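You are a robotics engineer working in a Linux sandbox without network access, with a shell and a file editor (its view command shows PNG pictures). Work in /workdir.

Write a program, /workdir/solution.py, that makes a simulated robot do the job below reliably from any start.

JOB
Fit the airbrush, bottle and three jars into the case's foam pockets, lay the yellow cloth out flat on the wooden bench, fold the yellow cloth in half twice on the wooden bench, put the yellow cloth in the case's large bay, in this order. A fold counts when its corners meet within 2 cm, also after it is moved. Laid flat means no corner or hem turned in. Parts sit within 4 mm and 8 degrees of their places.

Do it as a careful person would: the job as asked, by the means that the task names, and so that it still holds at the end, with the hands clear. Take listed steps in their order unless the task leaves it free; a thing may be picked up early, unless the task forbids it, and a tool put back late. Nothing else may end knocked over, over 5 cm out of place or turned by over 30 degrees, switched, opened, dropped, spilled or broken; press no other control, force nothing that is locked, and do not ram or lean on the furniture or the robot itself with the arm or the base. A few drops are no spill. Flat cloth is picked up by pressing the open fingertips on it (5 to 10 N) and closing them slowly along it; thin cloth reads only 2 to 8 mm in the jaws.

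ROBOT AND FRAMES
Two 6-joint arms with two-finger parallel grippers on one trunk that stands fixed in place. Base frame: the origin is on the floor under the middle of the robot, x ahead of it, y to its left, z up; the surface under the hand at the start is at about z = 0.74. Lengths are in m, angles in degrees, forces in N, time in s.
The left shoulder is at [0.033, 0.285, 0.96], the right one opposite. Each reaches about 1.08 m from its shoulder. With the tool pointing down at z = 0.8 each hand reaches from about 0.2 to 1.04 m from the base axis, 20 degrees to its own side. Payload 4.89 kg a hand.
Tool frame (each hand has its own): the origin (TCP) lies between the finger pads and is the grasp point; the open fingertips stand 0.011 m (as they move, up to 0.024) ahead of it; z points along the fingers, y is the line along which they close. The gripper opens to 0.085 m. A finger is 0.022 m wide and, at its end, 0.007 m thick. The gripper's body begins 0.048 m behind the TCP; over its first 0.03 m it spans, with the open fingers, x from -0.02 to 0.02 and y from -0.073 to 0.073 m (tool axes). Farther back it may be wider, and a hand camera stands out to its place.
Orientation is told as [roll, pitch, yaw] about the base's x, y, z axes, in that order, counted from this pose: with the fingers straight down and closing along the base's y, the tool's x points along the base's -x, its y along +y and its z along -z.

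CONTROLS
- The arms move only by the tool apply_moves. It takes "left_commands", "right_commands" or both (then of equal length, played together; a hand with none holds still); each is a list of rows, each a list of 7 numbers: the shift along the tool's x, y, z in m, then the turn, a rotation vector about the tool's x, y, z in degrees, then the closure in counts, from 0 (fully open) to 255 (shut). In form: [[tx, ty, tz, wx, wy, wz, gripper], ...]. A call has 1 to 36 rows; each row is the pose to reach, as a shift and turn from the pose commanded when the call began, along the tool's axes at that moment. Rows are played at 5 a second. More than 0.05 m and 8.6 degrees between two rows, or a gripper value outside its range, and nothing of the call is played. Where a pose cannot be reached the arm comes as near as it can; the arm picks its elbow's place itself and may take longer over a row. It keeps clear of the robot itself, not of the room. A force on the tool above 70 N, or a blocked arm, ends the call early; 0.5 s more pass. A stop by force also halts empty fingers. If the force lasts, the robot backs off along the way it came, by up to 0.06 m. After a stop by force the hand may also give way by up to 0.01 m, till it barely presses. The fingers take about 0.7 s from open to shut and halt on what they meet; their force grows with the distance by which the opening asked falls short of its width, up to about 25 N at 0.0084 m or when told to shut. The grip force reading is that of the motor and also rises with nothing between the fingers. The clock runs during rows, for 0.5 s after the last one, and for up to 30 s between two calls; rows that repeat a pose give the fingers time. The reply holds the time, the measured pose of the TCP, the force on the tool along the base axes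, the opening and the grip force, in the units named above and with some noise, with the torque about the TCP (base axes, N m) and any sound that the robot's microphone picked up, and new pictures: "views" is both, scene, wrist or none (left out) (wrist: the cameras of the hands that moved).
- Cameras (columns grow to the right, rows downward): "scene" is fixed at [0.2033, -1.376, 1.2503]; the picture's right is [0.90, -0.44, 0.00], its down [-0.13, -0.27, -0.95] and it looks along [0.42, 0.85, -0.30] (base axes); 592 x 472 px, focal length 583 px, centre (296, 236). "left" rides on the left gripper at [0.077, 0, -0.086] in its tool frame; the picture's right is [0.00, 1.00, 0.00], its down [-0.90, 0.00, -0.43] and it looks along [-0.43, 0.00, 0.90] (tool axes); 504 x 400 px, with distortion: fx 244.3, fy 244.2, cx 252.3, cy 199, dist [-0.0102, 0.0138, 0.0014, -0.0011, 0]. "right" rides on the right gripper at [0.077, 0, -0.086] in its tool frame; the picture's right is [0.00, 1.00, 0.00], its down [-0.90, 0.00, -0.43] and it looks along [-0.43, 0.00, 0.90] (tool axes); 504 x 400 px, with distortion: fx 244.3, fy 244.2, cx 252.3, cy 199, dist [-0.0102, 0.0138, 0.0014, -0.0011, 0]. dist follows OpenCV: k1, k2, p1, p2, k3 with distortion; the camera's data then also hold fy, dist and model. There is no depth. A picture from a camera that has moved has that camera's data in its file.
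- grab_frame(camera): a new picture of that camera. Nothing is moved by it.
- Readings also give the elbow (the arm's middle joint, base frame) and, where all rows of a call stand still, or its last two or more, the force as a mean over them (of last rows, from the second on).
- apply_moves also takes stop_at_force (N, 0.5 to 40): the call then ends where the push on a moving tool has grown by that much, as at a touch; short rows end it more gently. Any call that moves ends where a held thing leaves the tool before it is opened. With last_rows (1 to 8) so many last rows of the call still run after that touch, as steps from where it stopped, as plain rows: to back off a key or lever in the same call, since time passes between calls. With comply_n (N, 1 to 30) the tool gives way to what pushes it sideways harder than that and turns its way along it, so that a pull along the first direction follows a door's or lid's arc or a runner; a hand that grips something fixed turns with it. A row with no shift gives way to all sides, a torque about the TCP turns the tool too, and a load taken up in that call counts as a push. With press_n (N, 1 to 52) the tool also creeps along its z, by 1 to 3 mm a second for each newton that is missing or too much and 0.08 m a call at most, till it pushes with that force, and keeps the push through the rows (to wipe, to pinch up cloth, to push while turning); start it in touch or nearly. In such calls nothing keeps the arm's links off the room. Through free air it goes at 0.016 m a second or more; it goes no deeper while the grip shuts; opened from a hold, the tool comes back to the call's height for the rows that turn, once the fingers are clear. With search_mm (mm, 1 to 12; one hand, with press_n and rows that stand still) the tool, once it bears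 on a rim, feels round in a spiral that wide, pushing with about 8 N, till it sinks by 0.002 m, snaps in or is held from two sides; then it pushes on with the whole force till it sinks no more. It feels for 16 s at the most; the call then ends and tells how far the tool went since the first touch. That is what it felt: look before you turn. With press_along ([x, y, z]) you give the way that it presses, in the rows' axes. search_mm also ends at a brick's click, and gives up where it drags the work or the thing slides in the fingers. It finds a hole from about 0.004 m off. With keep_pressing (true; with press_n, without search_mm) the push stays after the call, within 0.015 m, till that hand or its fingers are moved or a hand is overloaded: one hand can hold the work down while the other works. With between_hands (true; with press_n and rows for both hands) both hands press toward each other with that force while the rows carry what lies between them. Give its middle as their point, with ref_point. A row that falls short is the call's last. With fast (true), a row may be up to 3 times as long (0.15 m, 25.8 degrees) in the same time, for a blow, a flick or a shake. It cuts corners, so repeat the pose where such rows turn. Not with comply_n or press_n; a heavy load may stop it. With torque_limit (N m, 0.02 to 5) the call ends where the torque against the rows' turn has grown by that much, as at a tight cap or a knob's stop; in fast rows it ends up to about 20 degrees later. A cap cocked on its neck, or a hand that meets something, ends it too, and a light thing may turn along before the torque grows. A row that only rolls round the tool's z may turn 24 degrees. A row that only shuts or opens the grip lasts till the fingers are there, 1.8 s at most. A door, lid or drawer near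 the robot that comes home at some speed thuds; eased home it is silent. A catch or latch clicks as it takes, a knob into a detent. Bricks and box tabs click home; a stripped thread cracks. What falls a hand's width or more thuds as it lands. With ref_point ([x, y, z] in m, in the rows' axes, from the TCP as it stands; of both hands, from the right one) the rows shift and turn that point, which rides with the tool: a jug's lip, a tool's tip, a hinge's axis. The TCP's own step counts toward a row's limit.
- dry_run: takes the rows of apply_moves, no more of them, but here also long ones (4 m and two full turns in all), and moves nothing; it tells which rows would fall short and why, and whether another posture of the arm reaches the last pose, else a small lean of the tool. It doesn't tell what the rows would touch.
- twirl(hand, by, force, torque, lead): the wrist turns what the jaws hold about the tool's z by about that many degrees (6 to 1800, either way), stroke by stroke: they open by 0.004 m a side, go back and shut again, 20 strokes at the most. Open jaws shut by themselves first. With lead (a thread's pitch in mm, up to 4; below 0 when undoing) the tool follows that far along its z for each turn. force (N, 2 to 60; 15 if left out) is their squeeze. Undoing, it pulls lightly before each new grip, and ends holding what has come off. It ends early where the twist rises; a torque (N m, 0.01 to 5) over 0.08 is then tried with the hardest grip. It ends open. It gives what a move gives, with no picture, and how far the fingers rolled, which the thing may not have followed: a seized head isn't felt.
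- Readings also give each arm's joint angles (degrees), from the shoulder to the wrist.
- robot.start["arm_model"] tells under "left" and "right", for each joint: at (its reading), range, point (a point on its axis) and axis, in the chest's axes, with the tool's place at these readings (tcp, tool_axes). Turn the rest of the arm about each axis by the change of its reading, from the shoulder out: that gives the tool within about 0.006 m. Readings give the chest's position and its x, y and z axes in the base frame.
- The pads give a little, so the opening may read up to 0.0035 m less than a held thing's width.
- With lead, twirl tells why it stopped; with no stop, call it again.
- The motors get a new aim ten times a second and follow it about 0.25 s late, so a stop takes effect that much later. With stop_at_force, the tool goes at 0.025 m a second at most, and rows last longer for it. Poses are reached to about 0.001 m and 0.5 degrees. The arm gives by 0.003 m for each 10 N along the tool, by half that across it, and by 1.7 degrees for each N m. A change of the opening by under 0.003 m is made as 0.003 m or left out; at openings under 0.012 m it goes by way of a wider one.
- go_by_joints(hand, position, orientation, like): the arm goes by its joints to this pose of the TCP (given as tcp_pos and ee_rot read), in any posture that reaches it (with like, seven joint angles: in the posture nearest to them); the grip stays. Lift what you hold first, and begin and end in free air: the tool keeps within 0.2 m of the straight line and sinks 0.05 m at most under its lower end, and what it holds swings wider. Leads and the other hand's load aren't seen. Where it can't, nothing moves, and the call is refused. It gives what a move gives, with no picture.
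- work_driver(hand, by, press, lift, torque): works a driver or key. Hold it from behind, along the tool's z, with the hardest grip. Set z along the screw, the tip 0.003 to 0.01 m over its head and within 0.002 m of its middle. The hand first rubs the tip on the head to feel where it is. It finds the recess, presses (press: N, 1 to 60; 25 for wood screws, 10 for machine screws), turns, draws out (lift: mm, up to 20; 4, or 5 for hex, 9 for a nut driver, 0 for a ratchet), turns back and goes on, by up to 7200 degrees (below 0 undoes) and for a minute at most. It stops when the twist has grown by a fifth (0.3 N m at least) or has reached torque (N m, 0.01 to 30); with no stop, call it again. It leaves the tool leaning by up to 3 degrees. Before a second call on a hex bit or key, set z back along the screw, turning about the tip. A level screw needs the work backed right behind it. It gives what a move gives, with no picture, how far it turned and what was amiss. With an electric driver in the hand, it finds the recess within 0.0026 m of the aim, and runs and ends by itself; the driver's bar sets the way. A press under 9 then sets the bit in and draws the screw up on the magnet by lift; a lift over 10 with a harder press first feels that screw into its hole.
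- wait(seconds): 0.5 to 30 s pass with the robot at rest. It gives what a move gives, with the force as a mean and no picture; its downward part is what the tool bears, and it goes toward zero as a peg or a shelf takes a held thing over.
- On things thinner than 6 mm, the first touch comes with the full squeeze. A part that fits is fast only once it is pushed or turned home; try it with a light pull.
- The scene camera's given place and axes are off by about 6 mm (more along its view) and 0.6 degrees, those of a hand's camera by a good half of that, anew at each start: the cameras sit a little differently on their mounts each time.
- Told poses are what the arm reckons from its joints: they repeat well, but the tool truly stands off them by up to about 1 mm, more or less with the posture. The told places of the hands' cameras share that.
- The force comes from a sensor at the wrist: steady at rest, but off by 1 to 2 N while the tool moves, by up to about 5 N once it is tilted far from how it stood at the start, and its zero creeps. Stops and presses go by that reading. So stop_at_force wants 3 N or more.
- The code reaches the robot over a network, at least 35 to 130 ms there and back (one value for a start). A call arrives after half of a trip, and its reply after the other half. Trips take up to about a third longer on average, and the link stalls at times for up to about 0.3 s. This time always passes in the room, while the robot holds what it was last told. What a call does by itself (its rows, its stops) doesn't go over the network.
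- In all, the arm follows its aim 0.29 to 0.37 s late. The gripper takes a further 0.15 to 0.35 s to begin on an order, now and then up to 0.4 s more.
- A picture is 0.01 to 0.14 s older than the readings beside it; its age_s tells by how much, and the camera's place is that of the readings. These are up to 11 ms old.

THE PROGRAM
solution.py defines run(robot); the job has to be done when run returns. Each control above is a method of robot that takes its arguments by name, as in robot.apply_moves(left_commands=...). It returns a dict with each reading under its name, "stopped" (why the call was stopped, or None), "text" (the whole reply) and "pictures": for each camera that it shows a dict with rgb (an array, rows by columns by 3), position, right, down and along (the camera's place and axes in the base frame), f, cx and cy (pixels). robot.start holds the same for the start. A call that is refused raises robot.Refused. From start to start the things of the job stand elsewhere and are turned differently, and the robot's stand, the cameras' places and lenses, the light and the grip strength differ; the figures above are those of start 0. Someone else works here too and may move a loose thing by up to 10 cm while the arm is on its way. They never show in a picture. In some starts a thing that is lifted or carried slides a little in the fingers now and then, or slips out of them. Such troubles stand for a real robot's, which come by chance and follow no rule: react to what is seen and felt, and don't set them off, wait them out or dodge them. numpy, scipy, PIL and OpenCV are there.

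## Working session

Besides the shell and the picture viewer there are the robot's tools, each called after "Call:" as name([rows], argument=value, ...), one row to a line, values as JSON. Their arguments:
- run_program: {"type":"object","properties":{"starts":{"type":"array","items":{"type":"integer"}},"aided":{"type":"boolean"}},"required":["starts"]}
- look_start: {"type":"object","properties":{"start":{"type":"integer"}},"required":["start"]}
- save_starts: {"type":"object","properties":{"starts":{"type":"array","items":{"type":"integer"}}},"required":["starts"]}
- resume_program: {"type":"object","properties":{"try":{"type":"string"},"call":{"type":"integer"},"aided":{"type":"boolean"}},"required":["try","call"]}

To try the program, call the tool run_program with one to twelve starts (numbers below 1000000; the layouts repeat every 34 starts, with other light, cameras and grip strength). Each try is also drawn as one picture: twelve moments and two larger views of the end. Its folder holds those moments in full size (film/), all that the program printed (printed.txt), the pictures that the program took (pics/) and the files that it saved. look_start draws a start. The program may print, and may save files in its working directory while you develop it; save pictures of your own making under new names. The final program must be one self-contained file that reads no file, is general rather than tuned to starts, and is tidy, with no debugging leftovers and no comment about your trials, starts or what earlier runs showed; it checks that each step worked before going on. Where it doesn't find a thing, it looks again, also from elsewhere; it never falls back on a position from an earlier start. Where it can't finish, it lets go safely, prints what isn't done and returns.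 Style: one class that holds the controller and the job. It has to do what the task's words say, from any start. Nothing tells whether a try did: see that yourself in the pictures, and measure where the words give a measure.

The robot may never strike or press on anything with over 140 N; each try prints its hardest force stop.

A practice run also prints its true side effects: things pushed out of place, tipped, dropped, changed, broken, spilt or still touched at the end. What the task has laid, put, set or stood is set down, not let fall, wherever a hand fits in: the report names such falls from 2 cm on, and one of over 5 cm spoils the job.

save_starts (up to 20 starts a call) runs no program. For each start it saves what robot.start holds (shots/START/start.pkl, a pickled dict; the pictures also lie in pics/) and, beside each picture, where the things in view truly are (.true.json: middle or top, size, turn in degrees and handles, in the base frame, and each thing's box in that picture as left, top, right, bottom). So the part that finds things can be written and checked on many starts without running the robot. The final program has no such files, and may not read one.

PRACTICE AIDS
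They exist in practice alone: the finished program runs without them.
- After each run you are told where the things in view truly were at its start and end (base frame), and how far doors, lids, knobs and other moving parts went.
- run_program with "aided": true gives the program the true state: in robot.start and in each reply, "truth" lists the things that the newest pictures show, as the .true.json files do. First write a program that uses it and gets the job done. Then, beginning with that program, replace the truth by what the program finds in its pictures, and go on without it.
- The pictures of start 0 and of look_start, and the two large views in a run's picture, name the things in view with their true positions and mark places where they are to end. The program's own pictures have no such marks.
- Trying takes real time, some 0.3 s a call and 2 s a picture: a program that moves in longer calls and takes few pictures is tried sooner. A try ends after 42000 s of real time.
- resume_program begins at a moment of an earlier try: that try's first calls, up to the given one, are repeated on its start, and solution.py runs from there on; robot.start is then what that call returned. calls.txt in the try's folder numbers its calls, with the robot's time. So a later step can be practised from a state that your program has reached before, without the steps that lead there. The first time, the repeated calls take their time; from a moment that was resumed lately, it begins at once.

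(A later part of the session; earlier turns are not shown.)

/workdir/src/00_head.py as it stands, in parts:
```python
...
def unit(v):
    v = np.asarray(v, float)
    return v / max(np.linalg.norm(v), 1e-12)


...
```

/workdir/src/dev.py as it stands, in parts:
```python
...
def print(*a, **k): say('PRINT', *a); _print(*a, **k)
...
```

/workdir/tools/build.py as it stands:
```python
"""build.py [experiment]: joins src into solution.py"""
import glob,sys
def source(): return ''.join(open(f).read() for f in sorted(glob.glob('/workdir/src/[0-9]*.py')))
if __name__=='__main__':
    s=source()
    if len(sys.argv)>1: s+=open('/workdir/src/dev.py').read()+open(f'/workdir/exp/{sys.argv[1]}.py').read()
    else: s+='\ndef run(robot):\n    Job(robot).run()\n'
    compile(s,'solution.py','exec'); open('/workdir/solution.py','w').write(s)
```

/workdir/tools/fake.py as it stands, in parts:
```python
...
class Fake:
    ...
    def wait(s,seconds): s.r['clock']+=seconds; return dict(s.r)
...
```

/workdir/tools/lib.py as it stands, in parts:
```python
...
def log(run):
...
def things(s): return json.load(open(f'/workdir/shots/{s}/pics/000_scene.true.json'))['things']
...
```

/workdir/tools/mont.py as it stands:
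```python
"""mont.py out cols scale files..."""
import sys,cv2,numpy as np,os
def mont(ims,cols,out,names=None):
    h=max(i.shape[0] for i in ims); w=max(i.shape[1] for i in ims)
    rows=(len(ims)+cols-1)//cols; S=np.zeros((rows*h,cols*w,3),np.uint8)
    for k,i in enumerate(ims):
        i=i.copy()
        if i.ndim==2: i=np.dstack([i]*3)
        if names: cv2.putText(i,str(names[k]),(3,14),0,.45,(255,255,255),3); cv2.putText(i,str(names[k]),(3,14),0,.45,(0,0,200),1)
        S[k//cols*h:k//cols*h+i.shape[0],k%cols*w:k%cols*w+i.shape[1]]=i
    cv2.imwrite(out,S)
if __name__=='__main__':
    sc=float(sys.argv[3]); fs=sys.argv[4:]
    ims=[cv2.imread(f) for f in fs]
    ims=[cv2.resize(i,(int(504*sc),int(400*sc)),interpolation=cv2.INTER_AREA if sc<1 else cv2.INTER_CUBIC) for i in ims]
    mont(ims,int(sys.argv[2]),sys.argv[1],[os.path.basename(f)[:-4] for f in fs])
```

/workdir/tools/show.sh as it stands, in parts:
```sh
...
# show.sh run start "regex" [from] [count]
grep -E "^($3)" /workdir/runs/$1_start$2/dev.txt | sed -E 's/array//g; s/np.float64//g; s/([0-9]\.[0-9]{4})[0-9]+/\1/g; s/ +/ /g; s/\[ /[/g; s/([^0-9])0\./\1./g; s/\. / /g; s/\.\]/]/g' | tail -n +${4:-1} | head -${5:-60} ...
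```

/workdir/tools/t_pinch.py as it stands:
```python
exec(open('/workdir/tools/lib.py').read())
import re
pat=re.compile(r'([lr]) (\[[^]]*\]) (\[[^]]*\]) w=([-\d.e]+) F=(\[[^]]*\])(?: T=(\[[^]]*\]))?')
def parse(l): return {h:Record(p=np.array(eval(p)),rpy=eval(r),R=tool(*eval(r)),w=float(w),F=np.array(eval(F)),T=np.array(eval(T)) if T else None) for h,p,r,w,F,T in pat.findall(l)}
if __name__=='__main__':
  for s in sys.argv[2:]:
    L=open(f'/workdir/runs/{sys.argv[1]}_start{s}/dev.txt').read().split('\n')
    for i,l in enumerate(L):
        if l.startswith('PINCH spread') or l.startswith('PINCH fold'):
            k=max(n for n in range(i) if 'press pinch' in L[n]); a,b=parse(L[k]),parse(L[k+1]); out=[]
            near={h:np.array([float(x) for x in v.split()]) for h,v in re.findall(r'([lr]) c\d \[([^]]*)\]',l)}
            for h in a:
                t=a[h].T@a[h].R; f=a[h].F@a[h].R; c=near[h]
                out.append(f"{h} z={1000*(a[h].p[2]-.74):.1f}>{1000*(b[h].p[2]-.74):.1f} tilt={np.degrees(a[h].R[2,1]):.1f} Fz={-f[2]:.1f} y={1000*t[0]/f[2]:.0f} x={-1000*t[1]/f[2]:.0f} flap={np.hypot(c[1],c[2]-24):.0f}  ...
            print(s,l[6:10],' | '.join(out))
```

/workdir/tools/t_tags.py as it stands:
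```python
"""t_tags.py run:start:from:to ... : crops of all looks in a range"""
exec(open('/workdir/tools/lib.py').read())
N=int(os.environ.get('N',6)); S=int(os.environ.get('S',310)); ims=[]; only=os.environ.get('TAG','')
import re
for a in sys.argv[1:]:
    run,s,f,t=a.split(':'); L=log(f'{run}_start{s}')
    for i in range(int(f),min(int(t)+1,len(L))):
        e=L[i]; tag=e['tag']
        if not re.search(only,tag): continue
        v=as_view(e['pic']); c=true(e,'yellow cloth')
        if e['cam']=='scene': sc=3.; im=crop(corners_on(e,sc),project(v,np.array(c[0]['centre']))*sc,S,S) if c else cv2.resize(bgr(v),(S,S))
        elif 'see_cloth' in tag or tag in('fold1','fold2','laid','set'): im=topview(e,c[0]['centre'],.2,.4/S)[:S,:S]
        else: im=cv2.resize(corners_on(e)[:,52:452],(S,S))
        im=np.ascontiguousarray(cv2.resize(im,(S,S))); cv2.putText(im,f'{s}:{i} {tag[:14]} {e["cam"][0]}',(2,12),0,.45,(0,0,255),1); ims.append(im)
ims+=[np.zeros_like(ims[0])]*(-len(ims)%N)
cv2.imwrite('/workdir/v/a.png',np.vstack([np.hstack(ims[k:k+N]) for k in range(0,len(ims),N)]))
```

View /workdir/v/a.png

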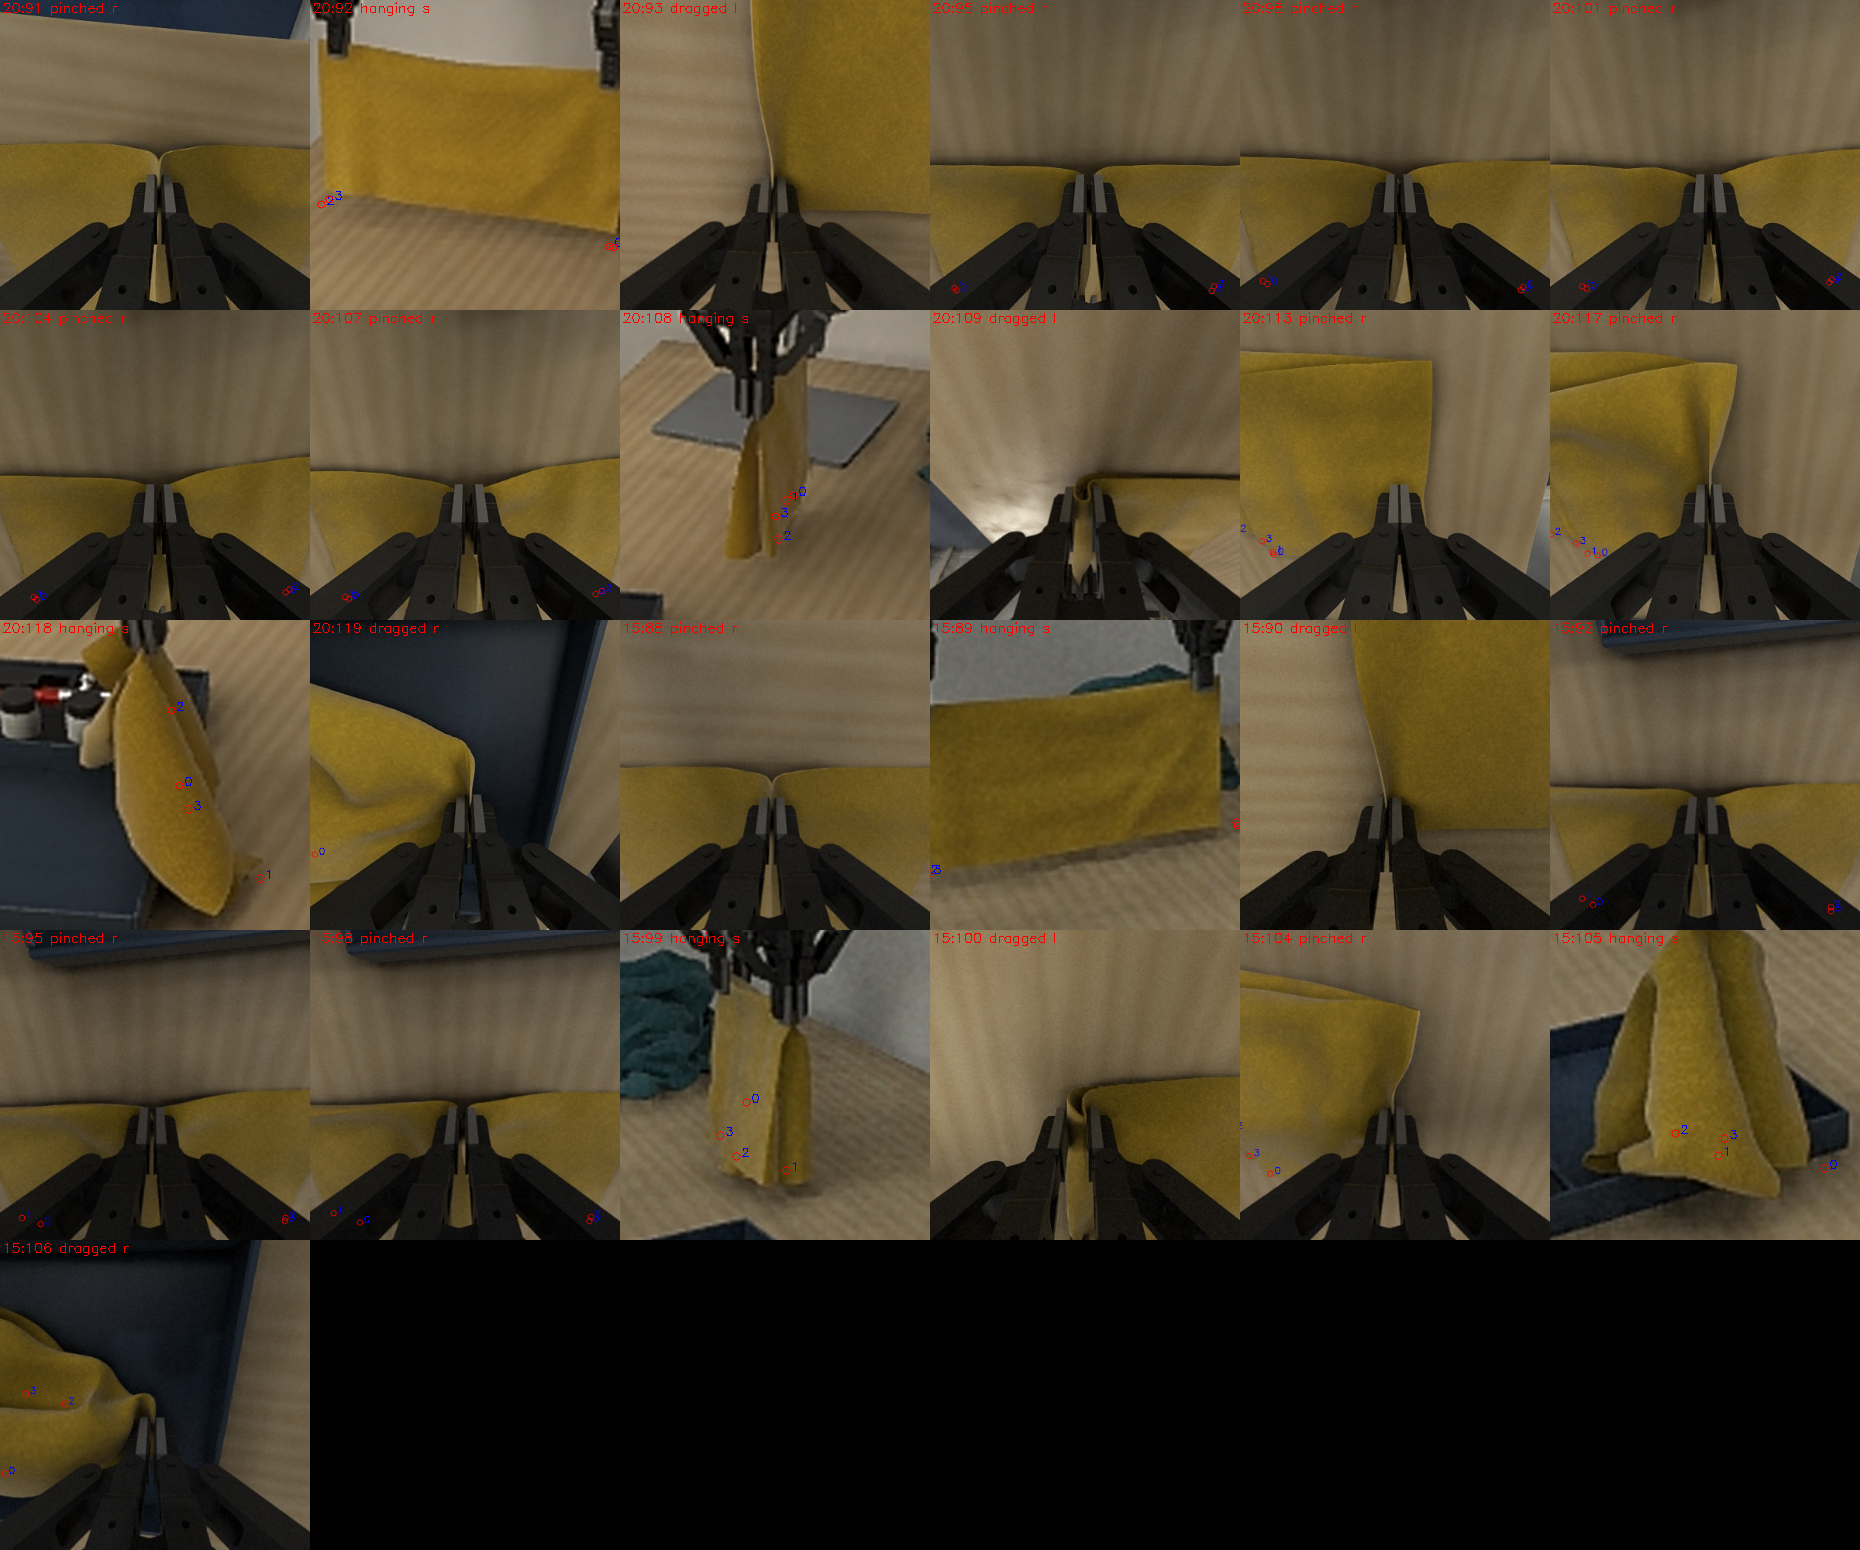

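```bash
cd /workdir; f(){ sed -E 's/array//g; s/np.float64//g; s/ +/ /g' | cut -c1-260; }; awk '/STOWVAR/{p=1} p' runs/014_start20/dev.txt | grep -E "touch_down|press|rub|PINCH|STOWVAR|shift" | head -14 | f; echo; awk '/FOLDVAR/{p=1} p' runs/014_start15/dev.txt | grep -E "touch_down|press|rub|PINCH|VAR|shift" | head -8 | f; echo; grep -n -B14 "^CARRY 1" runs/008_start148/dev.txt | f; grep -A12 "^CARRY 1" runs/008_start148/dev.txt | f
```

```text
STOWVAR 0.022 5
 [542 1046/5642] r [0.5329, 0.0688, 0.771] [-5.1, 0.0, 82.2] w=0.0343 F=[-0.1, 0.2, 1.8] move touch_down lee 0.059 
 [543 1048/5655] r [0.534, 0.0688, 0.7648] [-5.0, -0.1, 82.2] w=0.0343 F=[-2.1, 0.9, 10.0] T=[-0.09, 0.13, -0.02] press touch_down lee 0.059 
 [544 1051/5675] r [0.5501, 0.0669, 0.7668] [-5.0, -0.2, 82.2] w=0.0 F=[-3.1, 0.9, 9.4] T=[-0.08, -0.03, -0.03] rub pinch lee 0.053 
 [545 1052/5682] r [0.5513, 0.0663, 0.7873] [-5.0, -0.2, 82.2] w=0.0 F=[-0.4, 0.3, -0.1] move shift lee 0.059 stopped in row 5 (right hand): the held thing left the tool; the comma
PINCH stow False [('r', [533.0, 69.0], 172)] r c3 [ -81. -138. 59.] w=0.0
STOWVAR 0.03 5
 [561 1076/5731] r [0.5416, 0.0709, 0.7707] [-4.8, -0.4, 81.3] w=0.0422 F=[-0.2, 0.2, 1.0] move touch_down lee 0.058 
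 [562 1078/5744] r [0.5428, 0.0711, 0.7639] [-4.6, -0.3, 81.3] w=0.0425 F=[-2.1, -1.3, 9.6] T=[-0.16, 0.23, 0.0] press touch_down lee 0.059 
 [563 1082/5782] r [0.5628, 0.0688, 0.7661] [-5.2, -0.6, 81.3] w=0.0054 F=[-3.1, 1.0, 8.4] T=[-0.1, -0.09, -0.03] rub pinch lee 0.052 
 [564 1084/5798] r [0.5633, 0.0677, 0.7871] [-5.1, -0.4, 81.3] w=0.002 F=[-0.5, 0.1, 0.1] move shift lee 0.058 
PINCH stow True [('r', [542.0, 71.0], 171)] r c0 [ -99. -115. 57.] w=2.0
 [582 1116/5967] r [0.7626, -0.4041, 0.7971] [0.0, -0.3, -29.7] w=0.0605 F=[-0.3, 0.2, 1.2] move touch_down lee 0.057 
 [583 1118/5977] r [0.7627, -0.4039, 0.7867] [0.0, -0.3, -29.7] w=0.0605 F=[-0.3, 0.5, 1.1] T=[-0.07, -0.03, 0.0] press touch_down lee 0.058 

FOLDVAR 2 probe
 [475 915/4288] l [0.6343, 0.1477, 0.7665] [0.1, -0.1, -92.0] w=0.0496 F=[0.8, -0.8, -1.2] | r [0.6315, 0.0118, 0.7672] [-0.5, -0.3, 87.8] w=0.05 F=[0.5, -0.4, -0.4] move touch_down lee 0.040 
 [476 917/4310] l [0.6341, 0.1476, 0.7639] [0.1, -0.1, -92.0] w=0.05 F=[0.7, -1.1, 4.3] T=[0.1, 0.03, 0.01] | r [0.6319, 0.0116, 0.7628] [-0.4, -0.4, 87.9] w=0.0504 F=[-0.6, -1.4, 3.9] T=[0.11, 0.11, 0.01] press touch_down lee 0.042 
 [477 922/4391] l [0.6348, 0.1468, 0.7707] [0.3, -0.3, -92.1] w=0.0048 F=[0.6, -4.2, 5.5] T=[0.0, 0.03, -0.01] | r [0.6318, 0.013, 0.766] [-0.3, -0.4, 87.6] w=0.004 F=[0.8, 1.3, 3.0] T=[0.15, 0.04, 0.02] rub pinch lee 0.042 
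 [478 924/4416] l [0.6344, 0.1476, 0.7918] [0.0, -0.3, -92.1] w=0.0036 F=[0.0, -3.1, -1.6] | r [0.6312, 0.0124, 0.789] [-0.1, -0.3, 87.6] w=0.0036 F=[0.2, 2.1, -1.2] move shift lee 0.041 
PINCH fold True [('l', [634.0, 148.0], -2), ('r', [631.0, 11.0], 178)] l c0 [ 20. 132. 50.] w=3.6 | r c0 [-155. -129. 48.] w=3.6
 [484 930/4471] l [0.6343, 0.1475, 0.7712] [0.2, -0.4, -92.1] w=0.0036 F=[0.4, -4.3, 5.5] T=[-0.09, 0.09, 0.01] | r [0.6315, 0.0125, 0.7661] [-0.3, -0.5, 87.6] w=0.0036 F=[-0.3, 2.1, 5.2] T=[0.12, 0.01, 0.03] press unpinch lee 0.041 
 [485 934/4506] l [0.6346, 0.1486, 0.7634] [0.0, -0.1, -92.1] w=0.0504 F=[-0.3, -0.2, 6.5] T=[0.12, 0.1, 0.02] | r [0.6324, 0.0118, 0.7626] [-0.3, -0.5, 87.6] w=0.05 F=[0.4, -1.4, 7.0] T=[0.16, 0.29, 0.03] rub unpinch lee 0.042 

165-FOLD 0 [0.0043] [-0.171 -0.172 -0.166 -0.16 ] [ 0.015 0.015 -0.022 -0.017]
166- [353/3352] r [0.6178, -0.0641, 0.7778] [0.2, -0.2, 0.8] w=0.0043 F=[0.6, -1.0, 0.3] lee 0.070 
167- [354/3377] r [0.6186, -0.0832, 0.7735] [0.1, -0.1, 0.4] w=0.0048 F=[0.2, 0.8, 6.6] lee 0.062 
168- [357/3414] r [0.6186, -0.0834, 0.774] [0.2, -0.1, 0.4] w=0.0496 F=[0.8, -1.2, -0.3] lee 0.065 
169- [359/3417] r [0.6176, -0.0834, 0.8505] [0.2, -0.1, 0.4] w=0.0496 F=[0.9, -1.1, -0.9] lee 0.079 
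170- [361/3421] l [0.609, -0.0009, 1.0528] [0.0, 0.1, 0.0] w=0.0852 F=[-0.9, 0.1, 0.3] | r [0.451, -0.3792, 1.0216] [0.1, 0.1, 45.2] w=0.0848 F=[1.0, 0.4, -0.4] lee 0.069 
171-CLOTH fold2 {'centre': [0.616, -0.018, 0.745], 'top_z': 0.762, 'own_corners': [[0.539, 0.06, 0.742], [0.54, 0.049, 0.741], [0.535, 0.065, 0.753], [0.548, 0.049, 0.755]], 'lies_open': 0.27}
172-FOLD2 [ 0. 0. 0. 0.011 0.001 -0.001 -0.005 -0.004 0.011 0.011 0.009 0.013]
173- [364/3428] l [0.4496, 0.3803, 1.0211] [0.1, 0.2, -44.9] w=0.0852 F=[-0.1, -0.3, 0.7] | r [0.5815, 0.0353, 0.8257] [-5.3, 0.0, 0.6] w=0.0595 F=[0.7, -1.2, 0.3] lee 0.049 
174- [366/3438] r [0.5809, 0.0359, 0.7757] [-5.2, 0.0, 0.6] w=0.0595 F=[0.8, -0.9, 0.3] lee 0.064 
175- [370/3478] r [0.5823, 0.0063, 0.767] [-4.7, -0.1, 0.7] w=0.0056 F=[-0.1, 2.0, 8.6] lee 0.063 
176- [371/3502] r [0.5814, 0.005, 0.7879] [-4.9, 0.1, 0.7] w=0.0056 F=[0.5, -1.3, -0.7] lee 0.059 
177- [375/3545] r [0.5832, -0.16, 0.9087] [-4.9, 0.1, 0.7] w=0.0056 F=[0.6, -0.6, -0.7] lee 0.086 
178-CLOTH carry {'centre': [0.592, -0.167, 0.824], 'top_z': 0.919, 'own_corners': [[0.554, -0.163, 0.898], [0.554, -0.163, 0.889], [0.54, -0.151, 0.899], [0.552, -0.157, 0.903]], 'lies_open': 0.14}
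179:CARRY 1 0.0056 [-0.011 -0.02 -0.01 -0.006] 0.02097617696340305
CARRY 1 0.0056 [-0.011 -0.02 -0.01 -0.006] 0.02097617696340305
 [377/3576] r [0.5818, -0.0147, 0.7928] [-4.9, 0.1, 0.6] w=0.0056 F=[0.3, -1.6, 0.3] lee 0.081 
 [379/3595] r [0.5812, 0.0047, 0.785] [-4.9, 0.1, 0.7] w=0.0056 F=[0.2, -2.3, 0.2] lee 0.073 
 [381/3615] r [0.5815, -0.0068, 0.7688] [-4.9, 0.0, 0.6] w=0.0056 F=[0.1, 0.2, 3.1] lee 0.056 
 [384/3644] r [0.5807, 0.0446, 0.7623] [-5.1, 0.0, 0.9] w=0.0604 F=[0.7, -2.7, 3.7] lee 0.057 
 [385/3653] r [0.5809, 0.0438, 0.831] [-5.2, 0.0, 0.9] w=0.06 F=[0.6, -1.4, -0.8] lee 0.061 
 [388/3659] l [0.6068, -0.0178, 1.0551] [0.0, 0.2, -0.1] w=0.0852 F=[-0.7, 0.2, -0.2] | r [0.4494, -0.3799, 1.0185] [0.4, -0.1, 44.9] w=0.0852 F=[0.1, -0.7, -0.2] lee 0.068 
CLOTH set {'centre': [0.595, -0.038, 0.753], 'top_z': 0.774, 'own_corners': [[0.561, 0.037, 0.741], [0.549, 0.014, 0.743], [0.537, 0.081, 0.742], [0.567, 0.052, 0.746]], 'lies_open': 0.26}
SET [ 0. 0. 0. 0.023 -0.012 0.002 -0.044 -0.023 0.001 -0.015 0.006 0.005]
```

```bash
cd /workdir; rm -f v/a.png; N=6 python3 tools/t_tags.py 008:12:33:38 008:148:48:53 013:7:109:117
```

```text
(no output)
```

View /workdir/v/a.png

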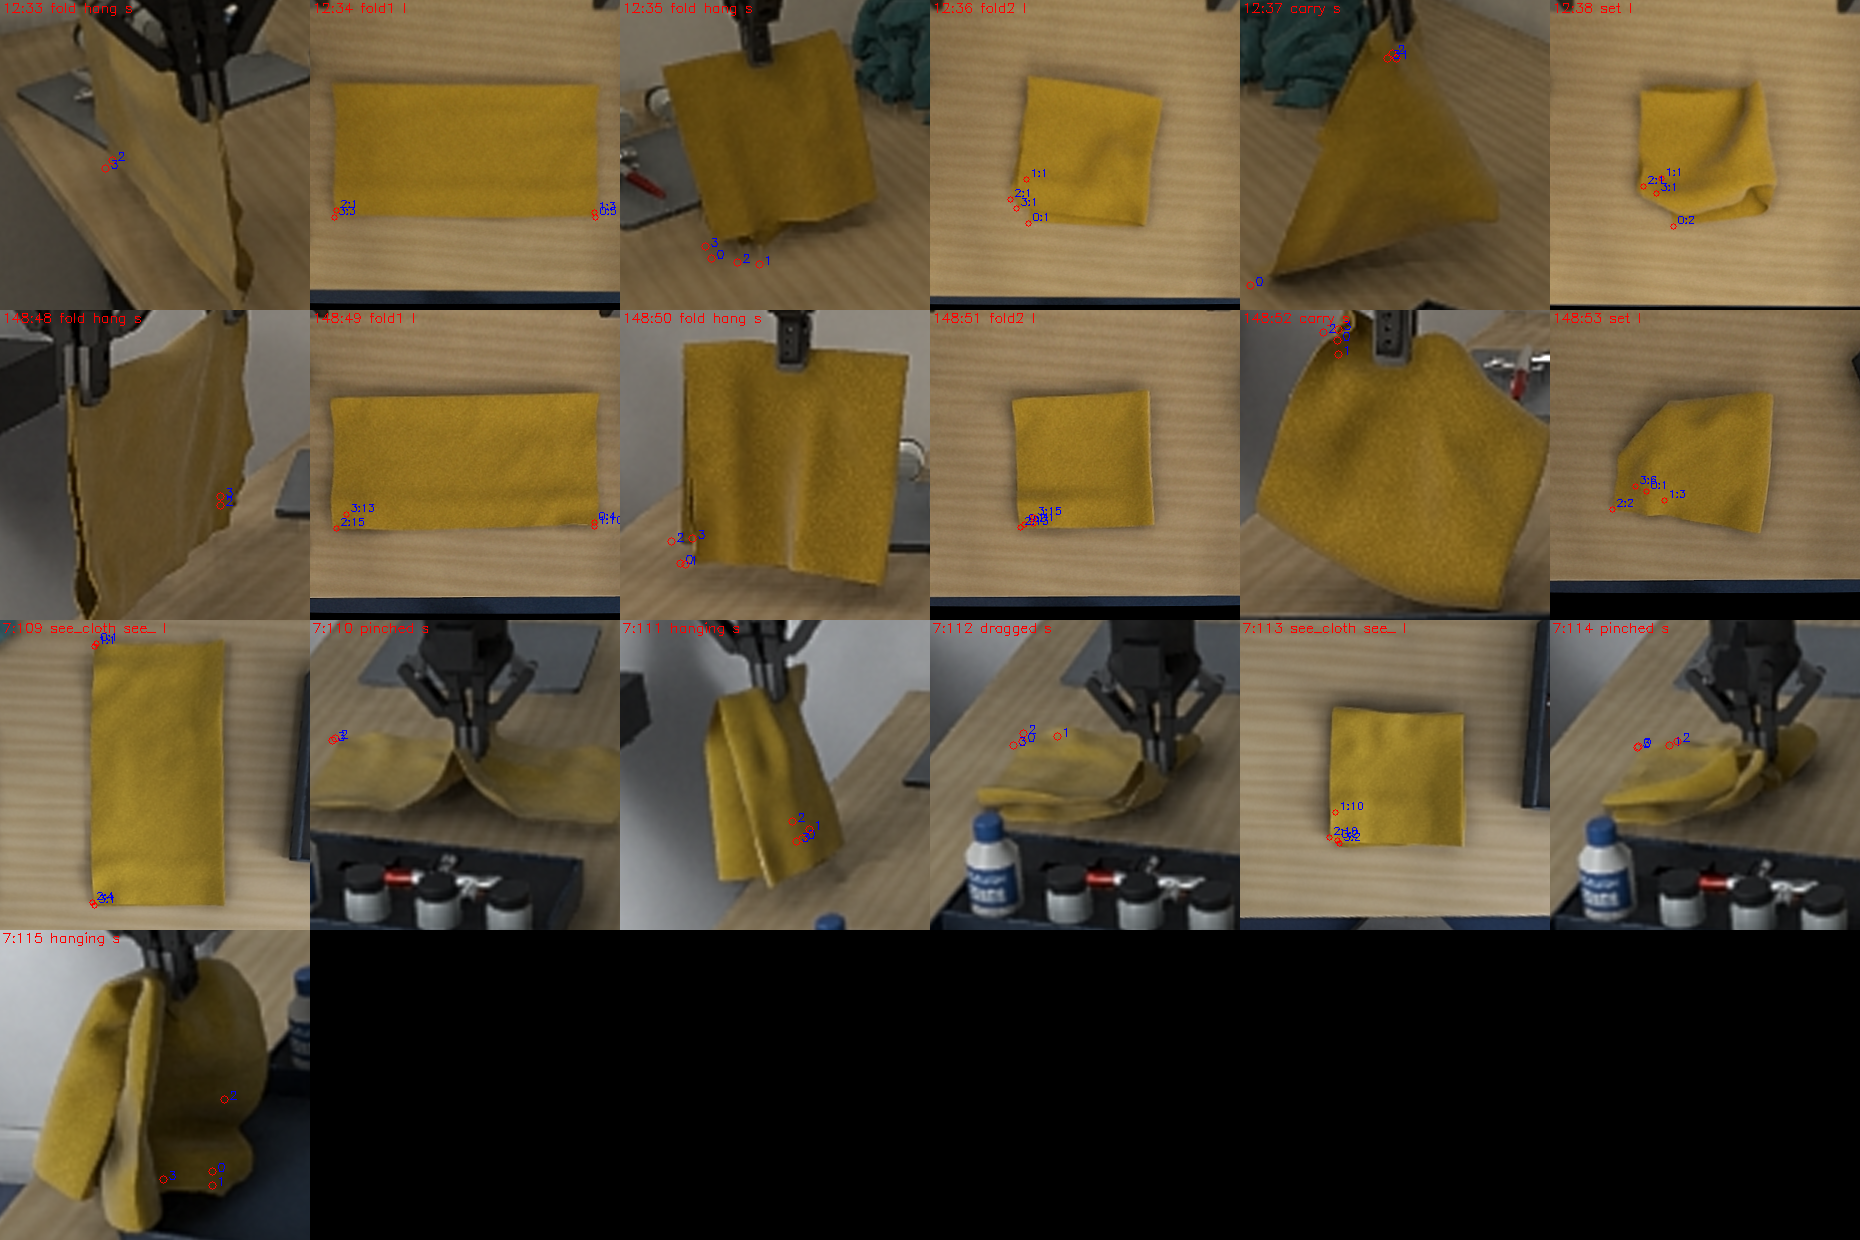

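```bash
cd /workdir; python3 - <<'E'
import sys; sys.argv=['x']
exec(open('/workdir/tools/t_pinch.py').read().split("if __name__")[0])
import glob
for f in sorted(glob.glob('runs/014_start*/dev.txt')):
    L=open(f).read().split('\n'); out=[]
    for i,l in enumerate(L):
        if 'rub tug' in l or 'rub smooth_out' in l:
            a,b=parse(L[i-1]),parse(l)
            for h in b:
                d=unit((b[h].p-a[h].p)*[1,1,0]); out.append(f"{'T' if 'tug' in l else 's'}{-(b[h].F@d):.1f}/{b[h].F[2]:.1f}")
    print(f.split('/')[1],' '.join(out))
E
python3 -c "import mujoco" ; nproc; free -g | head -2; grep -n "" runs/014_start20/calls.txt | sed -n '1,3p;470,480p' | cut -c1-200
```

```text
014_start15 s1.5/3.9 s1.4/1.5 T2.6/4.9 T2.4/5.4 s2.5/7.1 s0.7/7.5 T1.5/6.1 T1.8/5.5
014_start16 s0.1/6.5 s3.9/7.2 s1.3/2.0 s0.8/2.3 s1.3/6.1 s2.5/6.8 s1.7/3.4 s0.5/1.6 s0.6/7.2 s2.3/8.1 T2.5/5.1 T2.6/5.3
014_start18 s1.0/2.6 s2.5/3.8 s1.5/6.6 s2.0/6.2 s0.3/2.2 s0.7/2.9 s2.2/6.2 s2.5/7.2 s0.4/2.4 s0.9/2.5 T2.7/6.6 T2.0/6.0 s2.2/5.4 s2.3/6.7 s-0.0/3.0 s0.6/2.8 T1.5/2.9 T2.0/4.6
014_start19 s0.4/2.6 s0.3/5.5 s1.7/3.0 s0.9/2.6 s1.0/6.6 s2.3/5.9
014_start20 s0.9/3.5 s0.5/3.8 s2.1/4.8 s2.4/5.1 T1.6/5.3 T1.7/5.2
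014_start21 s2.9/7.3 s4.2/7.0 T1.7/6.1 T1.6/5.0
014_start22 s1.5/2.2 s0.8/2.8 s2.5/7.9 s0.3/6.0 s0.5/2.3 s-0.3/3.5
014_start23 s1.5/5.1 s4.0/6.9 s1.4/3.5 s1.2/2.8 s0.9/0.8 s1.1/5.1 s1.2/3.6 s1.2/3.1
014_start40 s0.4/2.8 s-0.5/2.6
014_start42 s1.2/2.2 s2.1/6.3
014_start46 s0.5/4.7 s2.3/6.8 T2.4/5.0 T2.6/6.2
014_start47 s1.6/4.8 s1.9/7.0 s1.2/3.1 s-0.7/3.8 s1.4/3.9 s1.4/4.6 T2.8/7.4 T1.3/6.3 T1.1/5.3 T2.1/4.6 s-0.1/2.9 s1.3/3.0 s1.3/4.1 s2.0/5.0 T2.8/6.7 T1.2/5.7 s0.9/2.6 s0.1/3.8 T1.6/4.8 T1.0/5.2
2
               total        used        free      shared  buff/cache   available
Mem:               3           0           3           0           0           3
1:1 2.0 s apply_moves
2:2 3.1 s wait
3:3 3.2 s grab_frame
470:470 909.1 s grab_frame
471:471 910.9 s apply_moves
472:472 912.0 s wait
473:473 912.1 s grab_frame
474:474 914.2 s apply_moves
475:475 917.2 s apply_moves
476:476 919.4 s apply_moves
477:477 922.5 s apply_moves
478:478 923.6 s wait
479:479 923.7 s grab_frame
480:480 927.7 s apply_moves
```

```bash
cd /workdir; cat > solution.py <<'E'
import time, os
def run(robot):
    t = time.time()
    while time.time() - t < 15: robot.wait(seconds=0.5)
    print(os.getcwd(), time.strftime('%X', time.gmtime(t)), time.strftime('%X', time.gmtime()), sorted(robot.start)[:40])
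E
for s in 15 20 21 46; do grep -nE "^SHAPE|^NEAT 1|^NEAT 0 . seen True|look .*see_cloth" runs/014_start$s/dev.txt | grep -B2 -m1 "NEAT 1" | cut -c1-100; grep -B60 -m1 "^NEAT 1" runs/014_start$s/dev.txt | grep -E "^   \[" | tail -1 | cut -c1-30; done
```

```text
479:  look 91 left see_cloth see_cloth call 472
480:SHAPE 91 area 0.53 sure 1.00 size [168.9 338.7] ex 4.2 lack 2.3 blunt [2.7 1.3 0.6 3.4] tips [(8
482:NEAT 1 4 seen True true True 
   [470 906/4259] l [0.6153, 0
444:  look 94 left see_cloth see_cloth call 445
445:SHAPE 94 area 0.52 sure 1.00 size [336.6 168.2] ex 3.8 lack 3.6 blunt [5.  4.8 1.1 0.7] tips [(8
447:NEAT 1 3 seen True true True 
   [443 851/4371] l [0.6843, 0
412:  look 92 left see_cloth see_cloth call 421
413:SHAPE 92 area 0.47 sure 1.00 size [335.7 151.2] ex 3.2 lack 2.3 blunt [2.8 1.8 1.4 1.9] tips [(9
415:NEAT 1 2 seen True true False forced
   [419 741/4427] l [0.4907, 0
441:  look 87 right see_cloth see_cloth call 444
442:SHAPE 87 area 0.52 sure 1.00 size [336.3 169.3] ex 5.6 lack 2.7 blunt [0.4 1.1 4.2 3.6] tips [(9
444:NEAT 1 2 seen True true True 
   [442 898/3855] l [0.4204, 0
```

Call:
resume_program(try="014_start20", call=30, aided=true)

```text
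start 20: the program ran to its end; ended at 67 s after 12 calls; force stops 0; side effects: none; picture: runs/015_start20/film.png
truly, at the start (base frame, m): airbrush case middle [0.621, -0.295, 0.755], turned -167.0 degrees; airbrush middle [0.544, 0.386, 0.754], turned -10.0 degrees; mixing jar middle [0.66, 0.261, 0.771], turned -173.0 degrees; mixing jar middle [0.752, 0.314, 0.771], turned -132.0 degrees; mixing jar middle [0.809, 0.468, 0.756], turned 172.0 degrees; cleaner bottle middle [0.729, 0.237, 0.79], turned 142.0 degrees; yellow cloth middle [0.716, 0.014, 0.767], its own corners [[0.708, 0.014, 0.741], [0.773, -0.093, 0.746], [0.705, 0.083, 0.794], [0.685, 0.145, 0.741]], 20% lying open; wooden bench top [0.845, -0.005, 0.74], turned -90.0 degrees; case's large bay top [0.636, -0.359, 0.744], turned -167.0 degrees; airbrush board middle [0.666, 0.339, 0.744], turned -94.0 degrees; teal club t-shirt middle [0.947, 0.382, 0.784], its own corners (two of the hem, then the upper outer ends) [[0.853, 0.374, 0.743], [0.958, 0.401, 0.742], [0.866, 0.254, 0.752], [0.878, 0.442, 0.741]], the middle of its top edge [1.057, 0.351, 0.744], 12% lying open
truly, at the end (base frame, m): airbrush case middle [0.621, -0.295, 0.755], turned -167.0 degrees; airbrush middle [0.544, 0.386, 0.754], turned -10.0 degrees; mixing jar middle [0.66, 0.261, 0.771], turned -173.0 degrees; mixing jar middle [0.752, 0.314, 0.771], turned -132.0 degrees; mixing jar middle [0.809, 0.468, 0.756], turned 172.0 degrees; cleaner bottle middle [0.729, 0.237, 0.79], turned 142.0 degrees; yellow cloth middle [0.716, 0.014, 0.767], its own corners [[0.708, 0.014, 0.741], [0.773, -0.093, 0.746], [0.705, 0.083, 0.794], [0.685, 0.145, 0.741]], 20% lying open; wooden bench top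 [0.845, -0.005, 0.74], turned -90.0 degrees; case's large bay top [0.636, -0.359, 0.744], turned -167.0 degrees; airbrush board middle [0.666, 0.339, 0.744], turned -94.0 degrees; teal club t-shirt middle [0.947, 0.382, 0.784], its own corners (two of the hem, then the upper outer ends) [[0.853, 0.374, 0.743], [0.958, 0.401, 0.742], [0.866, 0.254, 0.752], [0.878, 0.442, 0.741]], the middle of its top edge [1.057, 0.351, 0.744], 12% lying open
/workdir/runs/015_start20 04:09:41 04:09:57 ['arm_model', 'chest axes', 'chest position', 'clock', 'left_ee_rot', 'left_elbow', 'left_ft_force', 'left_grasp_force', 'left_gripper_width', 'left_joint angles', 'left_mean force', 'left_tcp_pos', 'left_torque', 'pictures', 'right_ee_rot', 'right_elbow', 'right_ft_force', 'right_grasp_force', 'right_gripper_width', 'right_joint angles', 'right_mean force', 'right_tcp_pos', 'right_torque', 'stopped', 'text', 'truth']
```

Call:
resume_program(try="014_start20", call=30, aided=true)

```text
start 20: the program ran to its end; ended at 68 s after 13 calls; force stops 0; side effects: none; picture: runs/016_start20/film.png
truly, at the start (base frame, m): airbrush case middle [0.621, -0.295, 0.755], turned -167.0 degrees; airbrush middle [0.544, 0.386, 0.754], turned -10.0 degrees; mixing jar middle [0.66, 0.261, 0.771], turned -173.0 degrees; mixing jar middle [0.752, 0.314, 0.771], turned -132.0 degrees; mixing jar middle [0.809, 0.468, 0.756], turned 172.0 degrees; cleaner bottle middle [0.729, 0.237, 0.79], turned 142.0 degrees; yellow cloth middle [0.716, 0.014, 0.767], its own corners [[0.708, 0.014, 0.741], [0.773, -0.093, 0.746], [0.705, 0.083, 0.794], [0.685, 0.145, 0.741]], 20% lying open; wooden bench top [0.845, -0.005, 0.74], turned -90.0 degrees; case's large bay top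 [0.636, -0.359, 0.744], turned -167.0 degrees; airbrush board middle [0.666, 0.339, 0.744], turned -94.0 degrees; teal club t-shirt middle [0.947, 0.382, 0.784], its own corners (two of the hem, then the upper outer ends) [[0.853, 0.374, 0.743], [0.958, 0.401, 0.742], [0.866, 0.254, 0.752], [0.878, 0.442, 0.741]], the middle of its top edge [1.057, 0.351, 0.744], 12% lying open
truly, at the end (base frame, m): airbrush case middle [0.621, -0.295, 0.755], turned -167.0 degrees; airbrush middle [0.544, 0.386, 0.754], turned -10.0 degrees; mixing jar middle [0.66, 0.261, 0.771], turned -173.0 degrees; mixing jar middle [0.752, 0.314, 0.771], turned -132.0 degrees; mixing jar middle [0.809, 0.468, 0.756], turned 172.0 degrees; cleaner bottle middle [0.729, 0.237, 0.79], turned 142.0 degrees; yellow cloth middle [0.716, 0.014, 0.767], its own corners [[0.708, 0.014, 0.741], [0.773, -0.093, 0.746], [0.705, 0.083, 0.794], [0.685, 0.145, 0.741]], 20% lying open; wooden bench top [0.845, -0.005, 0.74], turned -90.0 degrees; case's large bay top [0.636, -0.359, 0.744], turned -167.0 degrees; airbrush board middle [0.666, 0.339, 0.744], turned -94.0 degrees; teal club t-shirt middle [0.947, 0.382, 0.784], its own corners (two of the hem, then the upper outer ends) [[0.853, 0.374, 0.743], [0.958, 0.401, 0.742], [0.866, 0.254, 0.752], [0.878, 0.442, 0.741]], the middle of its top edge [1.057, 0.351, 0.744], 12% lying open
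/workdir/runs/016_start20 04:10:16 04:10:32 ['arm_model', 'chest axes', 'chest position', 'clock', 'left_ee_rot', 'left_elbow', 'left_ft_force', 'left_grasp_force', 'left_gripper_width', 'left_joint angles', 'left_mean force', 'left_tcp_pos', 'left_torque', 'pictures', 'right_ee_rot', 'right_elbow', 'right_ft_force', 'right_grasp_force', 'right_gripper_width', 'right_joint angles', 'right_mean force', 'right_tcp_pos', 'right_torque', 'stopped', 'text', 'truth']
```

```bash
ls /workdir/runs | tail -4; grep -m3 -E "^   \[(2[89]|3[01]) " /workdir/runs/014_start20/dev.txt | cut -c1-40
```

```text
014_start46
014_start47
015_start20
016_start20
   [28 50/200] l [0.605, 0.3856, 0.8902]
   [29 52/204] l [0.6045, 0.3857, 0.8701
```

```bash
cd /workdir; rm -rf runs/015_start20/pics runs/016_start20/pics; grep -B6 -A8 "^FOLD1" runs/008_start12/dev.txt | cut -c1-170; tail -5 runs/008_start12/calls.txt; grep -n grab runs/008_start12/calls.txt | tail -8; tail -3 runs/008_start12/dev.txt | cut -c1-200; python3 - <<'E'
exec(open('/workdir/tools/lib.py').read())
L=log('008_start12')
for o in L[34]['truth']: print({k:v for k,v in o.items() if k in('name','centre','yaw','size')})
for o in things(12): print({k:v for k,v in o.items() if k in('name','centre','yaw','size')})
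E
```

```text
   [259/2554] l [0.6762, 0.1421, 0.7782] [0.3, 0.1, -90.1] w=0.0024 F=[-0.2, 0.3, 1.9] | r [0.6752, -0.1455, 0.7779] [-0.1, 0.1, 90.0] w=0.0024 F=[-0.1, 0.2, -0.2] lee 0.
   [261/2569] l [0.6948, 0.1419, 0.7701] [-0.1, 0.0, -90.3] w=0.0024 F=[-0.5, 0.3, 1.2] | r [0.6948, -0.146, 0.771] [-0.1, 0.0, 90.0] w=0.0024 F=[-0.7, 0.1, 0.8] lee 0.03
   [263/2586] l [0.6947, 0.1423, 0.7698] [-0.2, 0.0, -90.3] w=0.0496 F=[-0.3, 0.4, 0.0] | r [0.6948, -0.146, 0.7709] [-0.1, 0.0, 89.5] w=0.0492 F=[-0.5, 0.3, -0.7] lee 0.
   [265/2590] l [0.6949, 0.1423, 0.8501] [-0.2, 0.0, -90.3] w=0.0496 F=[0.1, 0.2, 0.6] | r [0.6942, -0.1461, 0.8508] [-0.1, 0.0, 89.5] w=0.0492 F=[-0.1, 0.7, -1.1] lee 0.
   [268/2597] l [0.6082, -0.0024, 1.0534] [0.2, 0.1, 0.0] w=0.0852 F=[0.0, 0.5, 0.6] | r [0.4518, -0.3816, 1.0191] [0.4, -0.2, 45.4] w=0.0852 F=[0.2, 0.1, -0.5] lee 0.109
CLOTH fold1 {'centre': [0.624, -0.001, 0.743], 'top_z': 0.755, 'own_corners': [[0.543, -0.17, 0.745], [0.55, -0.168, 0.743], [0.553, 0.165, 0.741], [0.543, 0.168, 0.743]]
FOLD1 [ 0.     0.     0.     0.002  0.007 -0.002  0.335  0.009 -0.004  0.338 -0.001 -0.002]
   [271/2603] l [0.4507, 0.381, 1.0184] [-0.1, -0.3, -45.2] w=0.0852 F=[-0.5, 0.2, 0.3] | r [0.6248, -0.0029, 0.822] [-0.1, -0.1, -0.2] w=0.0552 F=[-0.2, 0.7, -0.1] lee 0
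   [273/2606] r [0.6245, -0.0023, 0.7725] [0.0, -0.1, -0.2] w=0.0552 F=[0.3, 0.4, -0.4] lee 0.064 
   [282/2676] r [0.6257, -0.001, 0.766] [-0.1, -0.1, -0.2] w=0.0048 F=[-1.1, 0.9, 9.5] lee 0.064 
   [284/2693] r [0.6248, -0.0017, 0.7854] [-0.2, 0.1, -0.2] w=0.0032 F=[0.1, 0.4, -0.9] lee 0.062 
   [287/2724] r [0.623, 0.116, 0.9318] [0.1, -0.2, -0.2] w=0.0032 F=[0.4, 0.0, -0.7] lee 0.089 
CLOTH fold hang {'centre': [0.631, 0.116, 0.834], 'top_z': 0.931, 'own_corners': [[0.556, 0.109, 0.753], [0.593, 0.09, 0.743], [0.58, 0.111, 0.741], [0.562, 0.141, 0.751]
FOLD 0 [0.0032] [-0.179 -0.189 -0.191 -0.181] [ 0.007  0.026  0.005 -0.025]
   [290/2756] r [0.6244, -0.0616, 0.7782] [-0.2, 0.1, -0.2] w=0.0032 F=[0.6, 0.6, 1.1] lee 0.070 
145 319.4 s apply_moves
146 322.3 s apply_moves
147 324.1 s apply_moves
148 326.8 s apply_moves
149 326.9 s grab_frame
107:107 226.8 s grab_frame
112:112 236.1 s grab_frame
118:118 256.0 s grab_frame
124:124 267.9 s grab_frame
130:130 287.3 s grab_frame
136:136 298.2 s grab_frame
142:142 312.4 s grab_frame
149:149 326.9 s grab_frame
   [327/3057] l [0.623, -0.0096, 1.0534] [-0.1, 0.1, -0.3] w=0.0852 F=[-0.8, 0.7, 0.2] | r [0.4494, -0.3797, 1.0192] [0.0, -0.3, 45.1] w=0.0852 F=[-0.2, 0.4, -0.6] lee 0.067 
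CLOTH set {'centre': [0.643, -0.006, 0.749], 'top_z': 0.782, 'own_corners': [[0.551, 0.035, 0.742], [0.613, 0.05, 0.741], [0.603, 0.073, 0.741], [0.593, 0.056, 0.741]], 'lies_open': 0.25}
SET [ 0.     0.     0.    -0.015  0.062 -0.001 -0.038  0.052 -0.001 -0.021  0.042 -0.001]
{'name': 'airbrush case', 'centre': [0.681, -0.431, 0.755], 'size': [0.24, 0.344, 0.03], 'yaw': -158.0}
{'name': 'airbrush', 'centre': [0.538, 0.312, 0.755], 'size': [0.15, 0.064, 0.016], 'yaw': -79.0}
{'name': 'mixing jar', 'centre': [0.636, 0.482, 0.756], 'size': [0.032, 0.032, 0.046], 'yaw': -173.0}
{'name': 'mixing jar', 'centre': [0.735, 0.217, 0.763], 'size': [0.032, 0.032, 0.046], 'yaw': 26.0}
{'name': 'cleaner bottle', 'centre': [0.702, 0.351, 0.79], 'size': [0.039, 0.039, 0.084], 'yaw': -102.0}
{'name': 'yellow cloth', 'centre': [0.624, -0.001, 0.743]}
{'name': 'wooden bench', 'size': [1.19, 0.79], 'yaw': -90.0}
{'name': "case's large bay", 'size': [0.232, 0.204], 'yaw': -158.0}
{'name': 'airbrush case', 'centre': [0.681, -0.431, 0.755], 'size': [0.24, 0.344, 0.03], 'yaw': -158.0}
{'name': 'airbrush', 'centre': [0.538, 0.312, 0.755], 'size': [0.15, 0.064, 0.016], 'yaw': -79.0}
{'name': 'mixing jar', 'centre': [0.636, 0.482, 0.756], 'size': [0.032, 0.032, 0.046], 'yaw': -173.0}
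{'name': 'mixing jar', 'centre': [0.573, 0.471, 0.756], 'size': [0.032, 0.032, 0.046], 'yaw': -171.0}
{'name': 'mixing jar', 'centre': [0.735, 0.217, 0.763], 'size': [0.032, 0.032, 0.046], 'yaw': 26.0}
{'name': 'cleaner bottle', 'centre': [0.702, 0.351, 0.79], 'size': [0.039, 0.039, 0.084], 'yaw': -102.0}
{'name': 'yellow cloth', 'centre': [0.691, 0.009, 0.765]}
{'name': 'wooden bench', 'size': [1.19, 0.79], 'yaw': -90.0}
{'name': "case's large bay", 'size': [0.232, 0.204], 'yaw': -158.0}
{'name': 'airbrush board', 'centre': [0.603, 0.325, 0.744], 'size': [0.2, 0.24, 0.008], 'yaw': -79.0}
```

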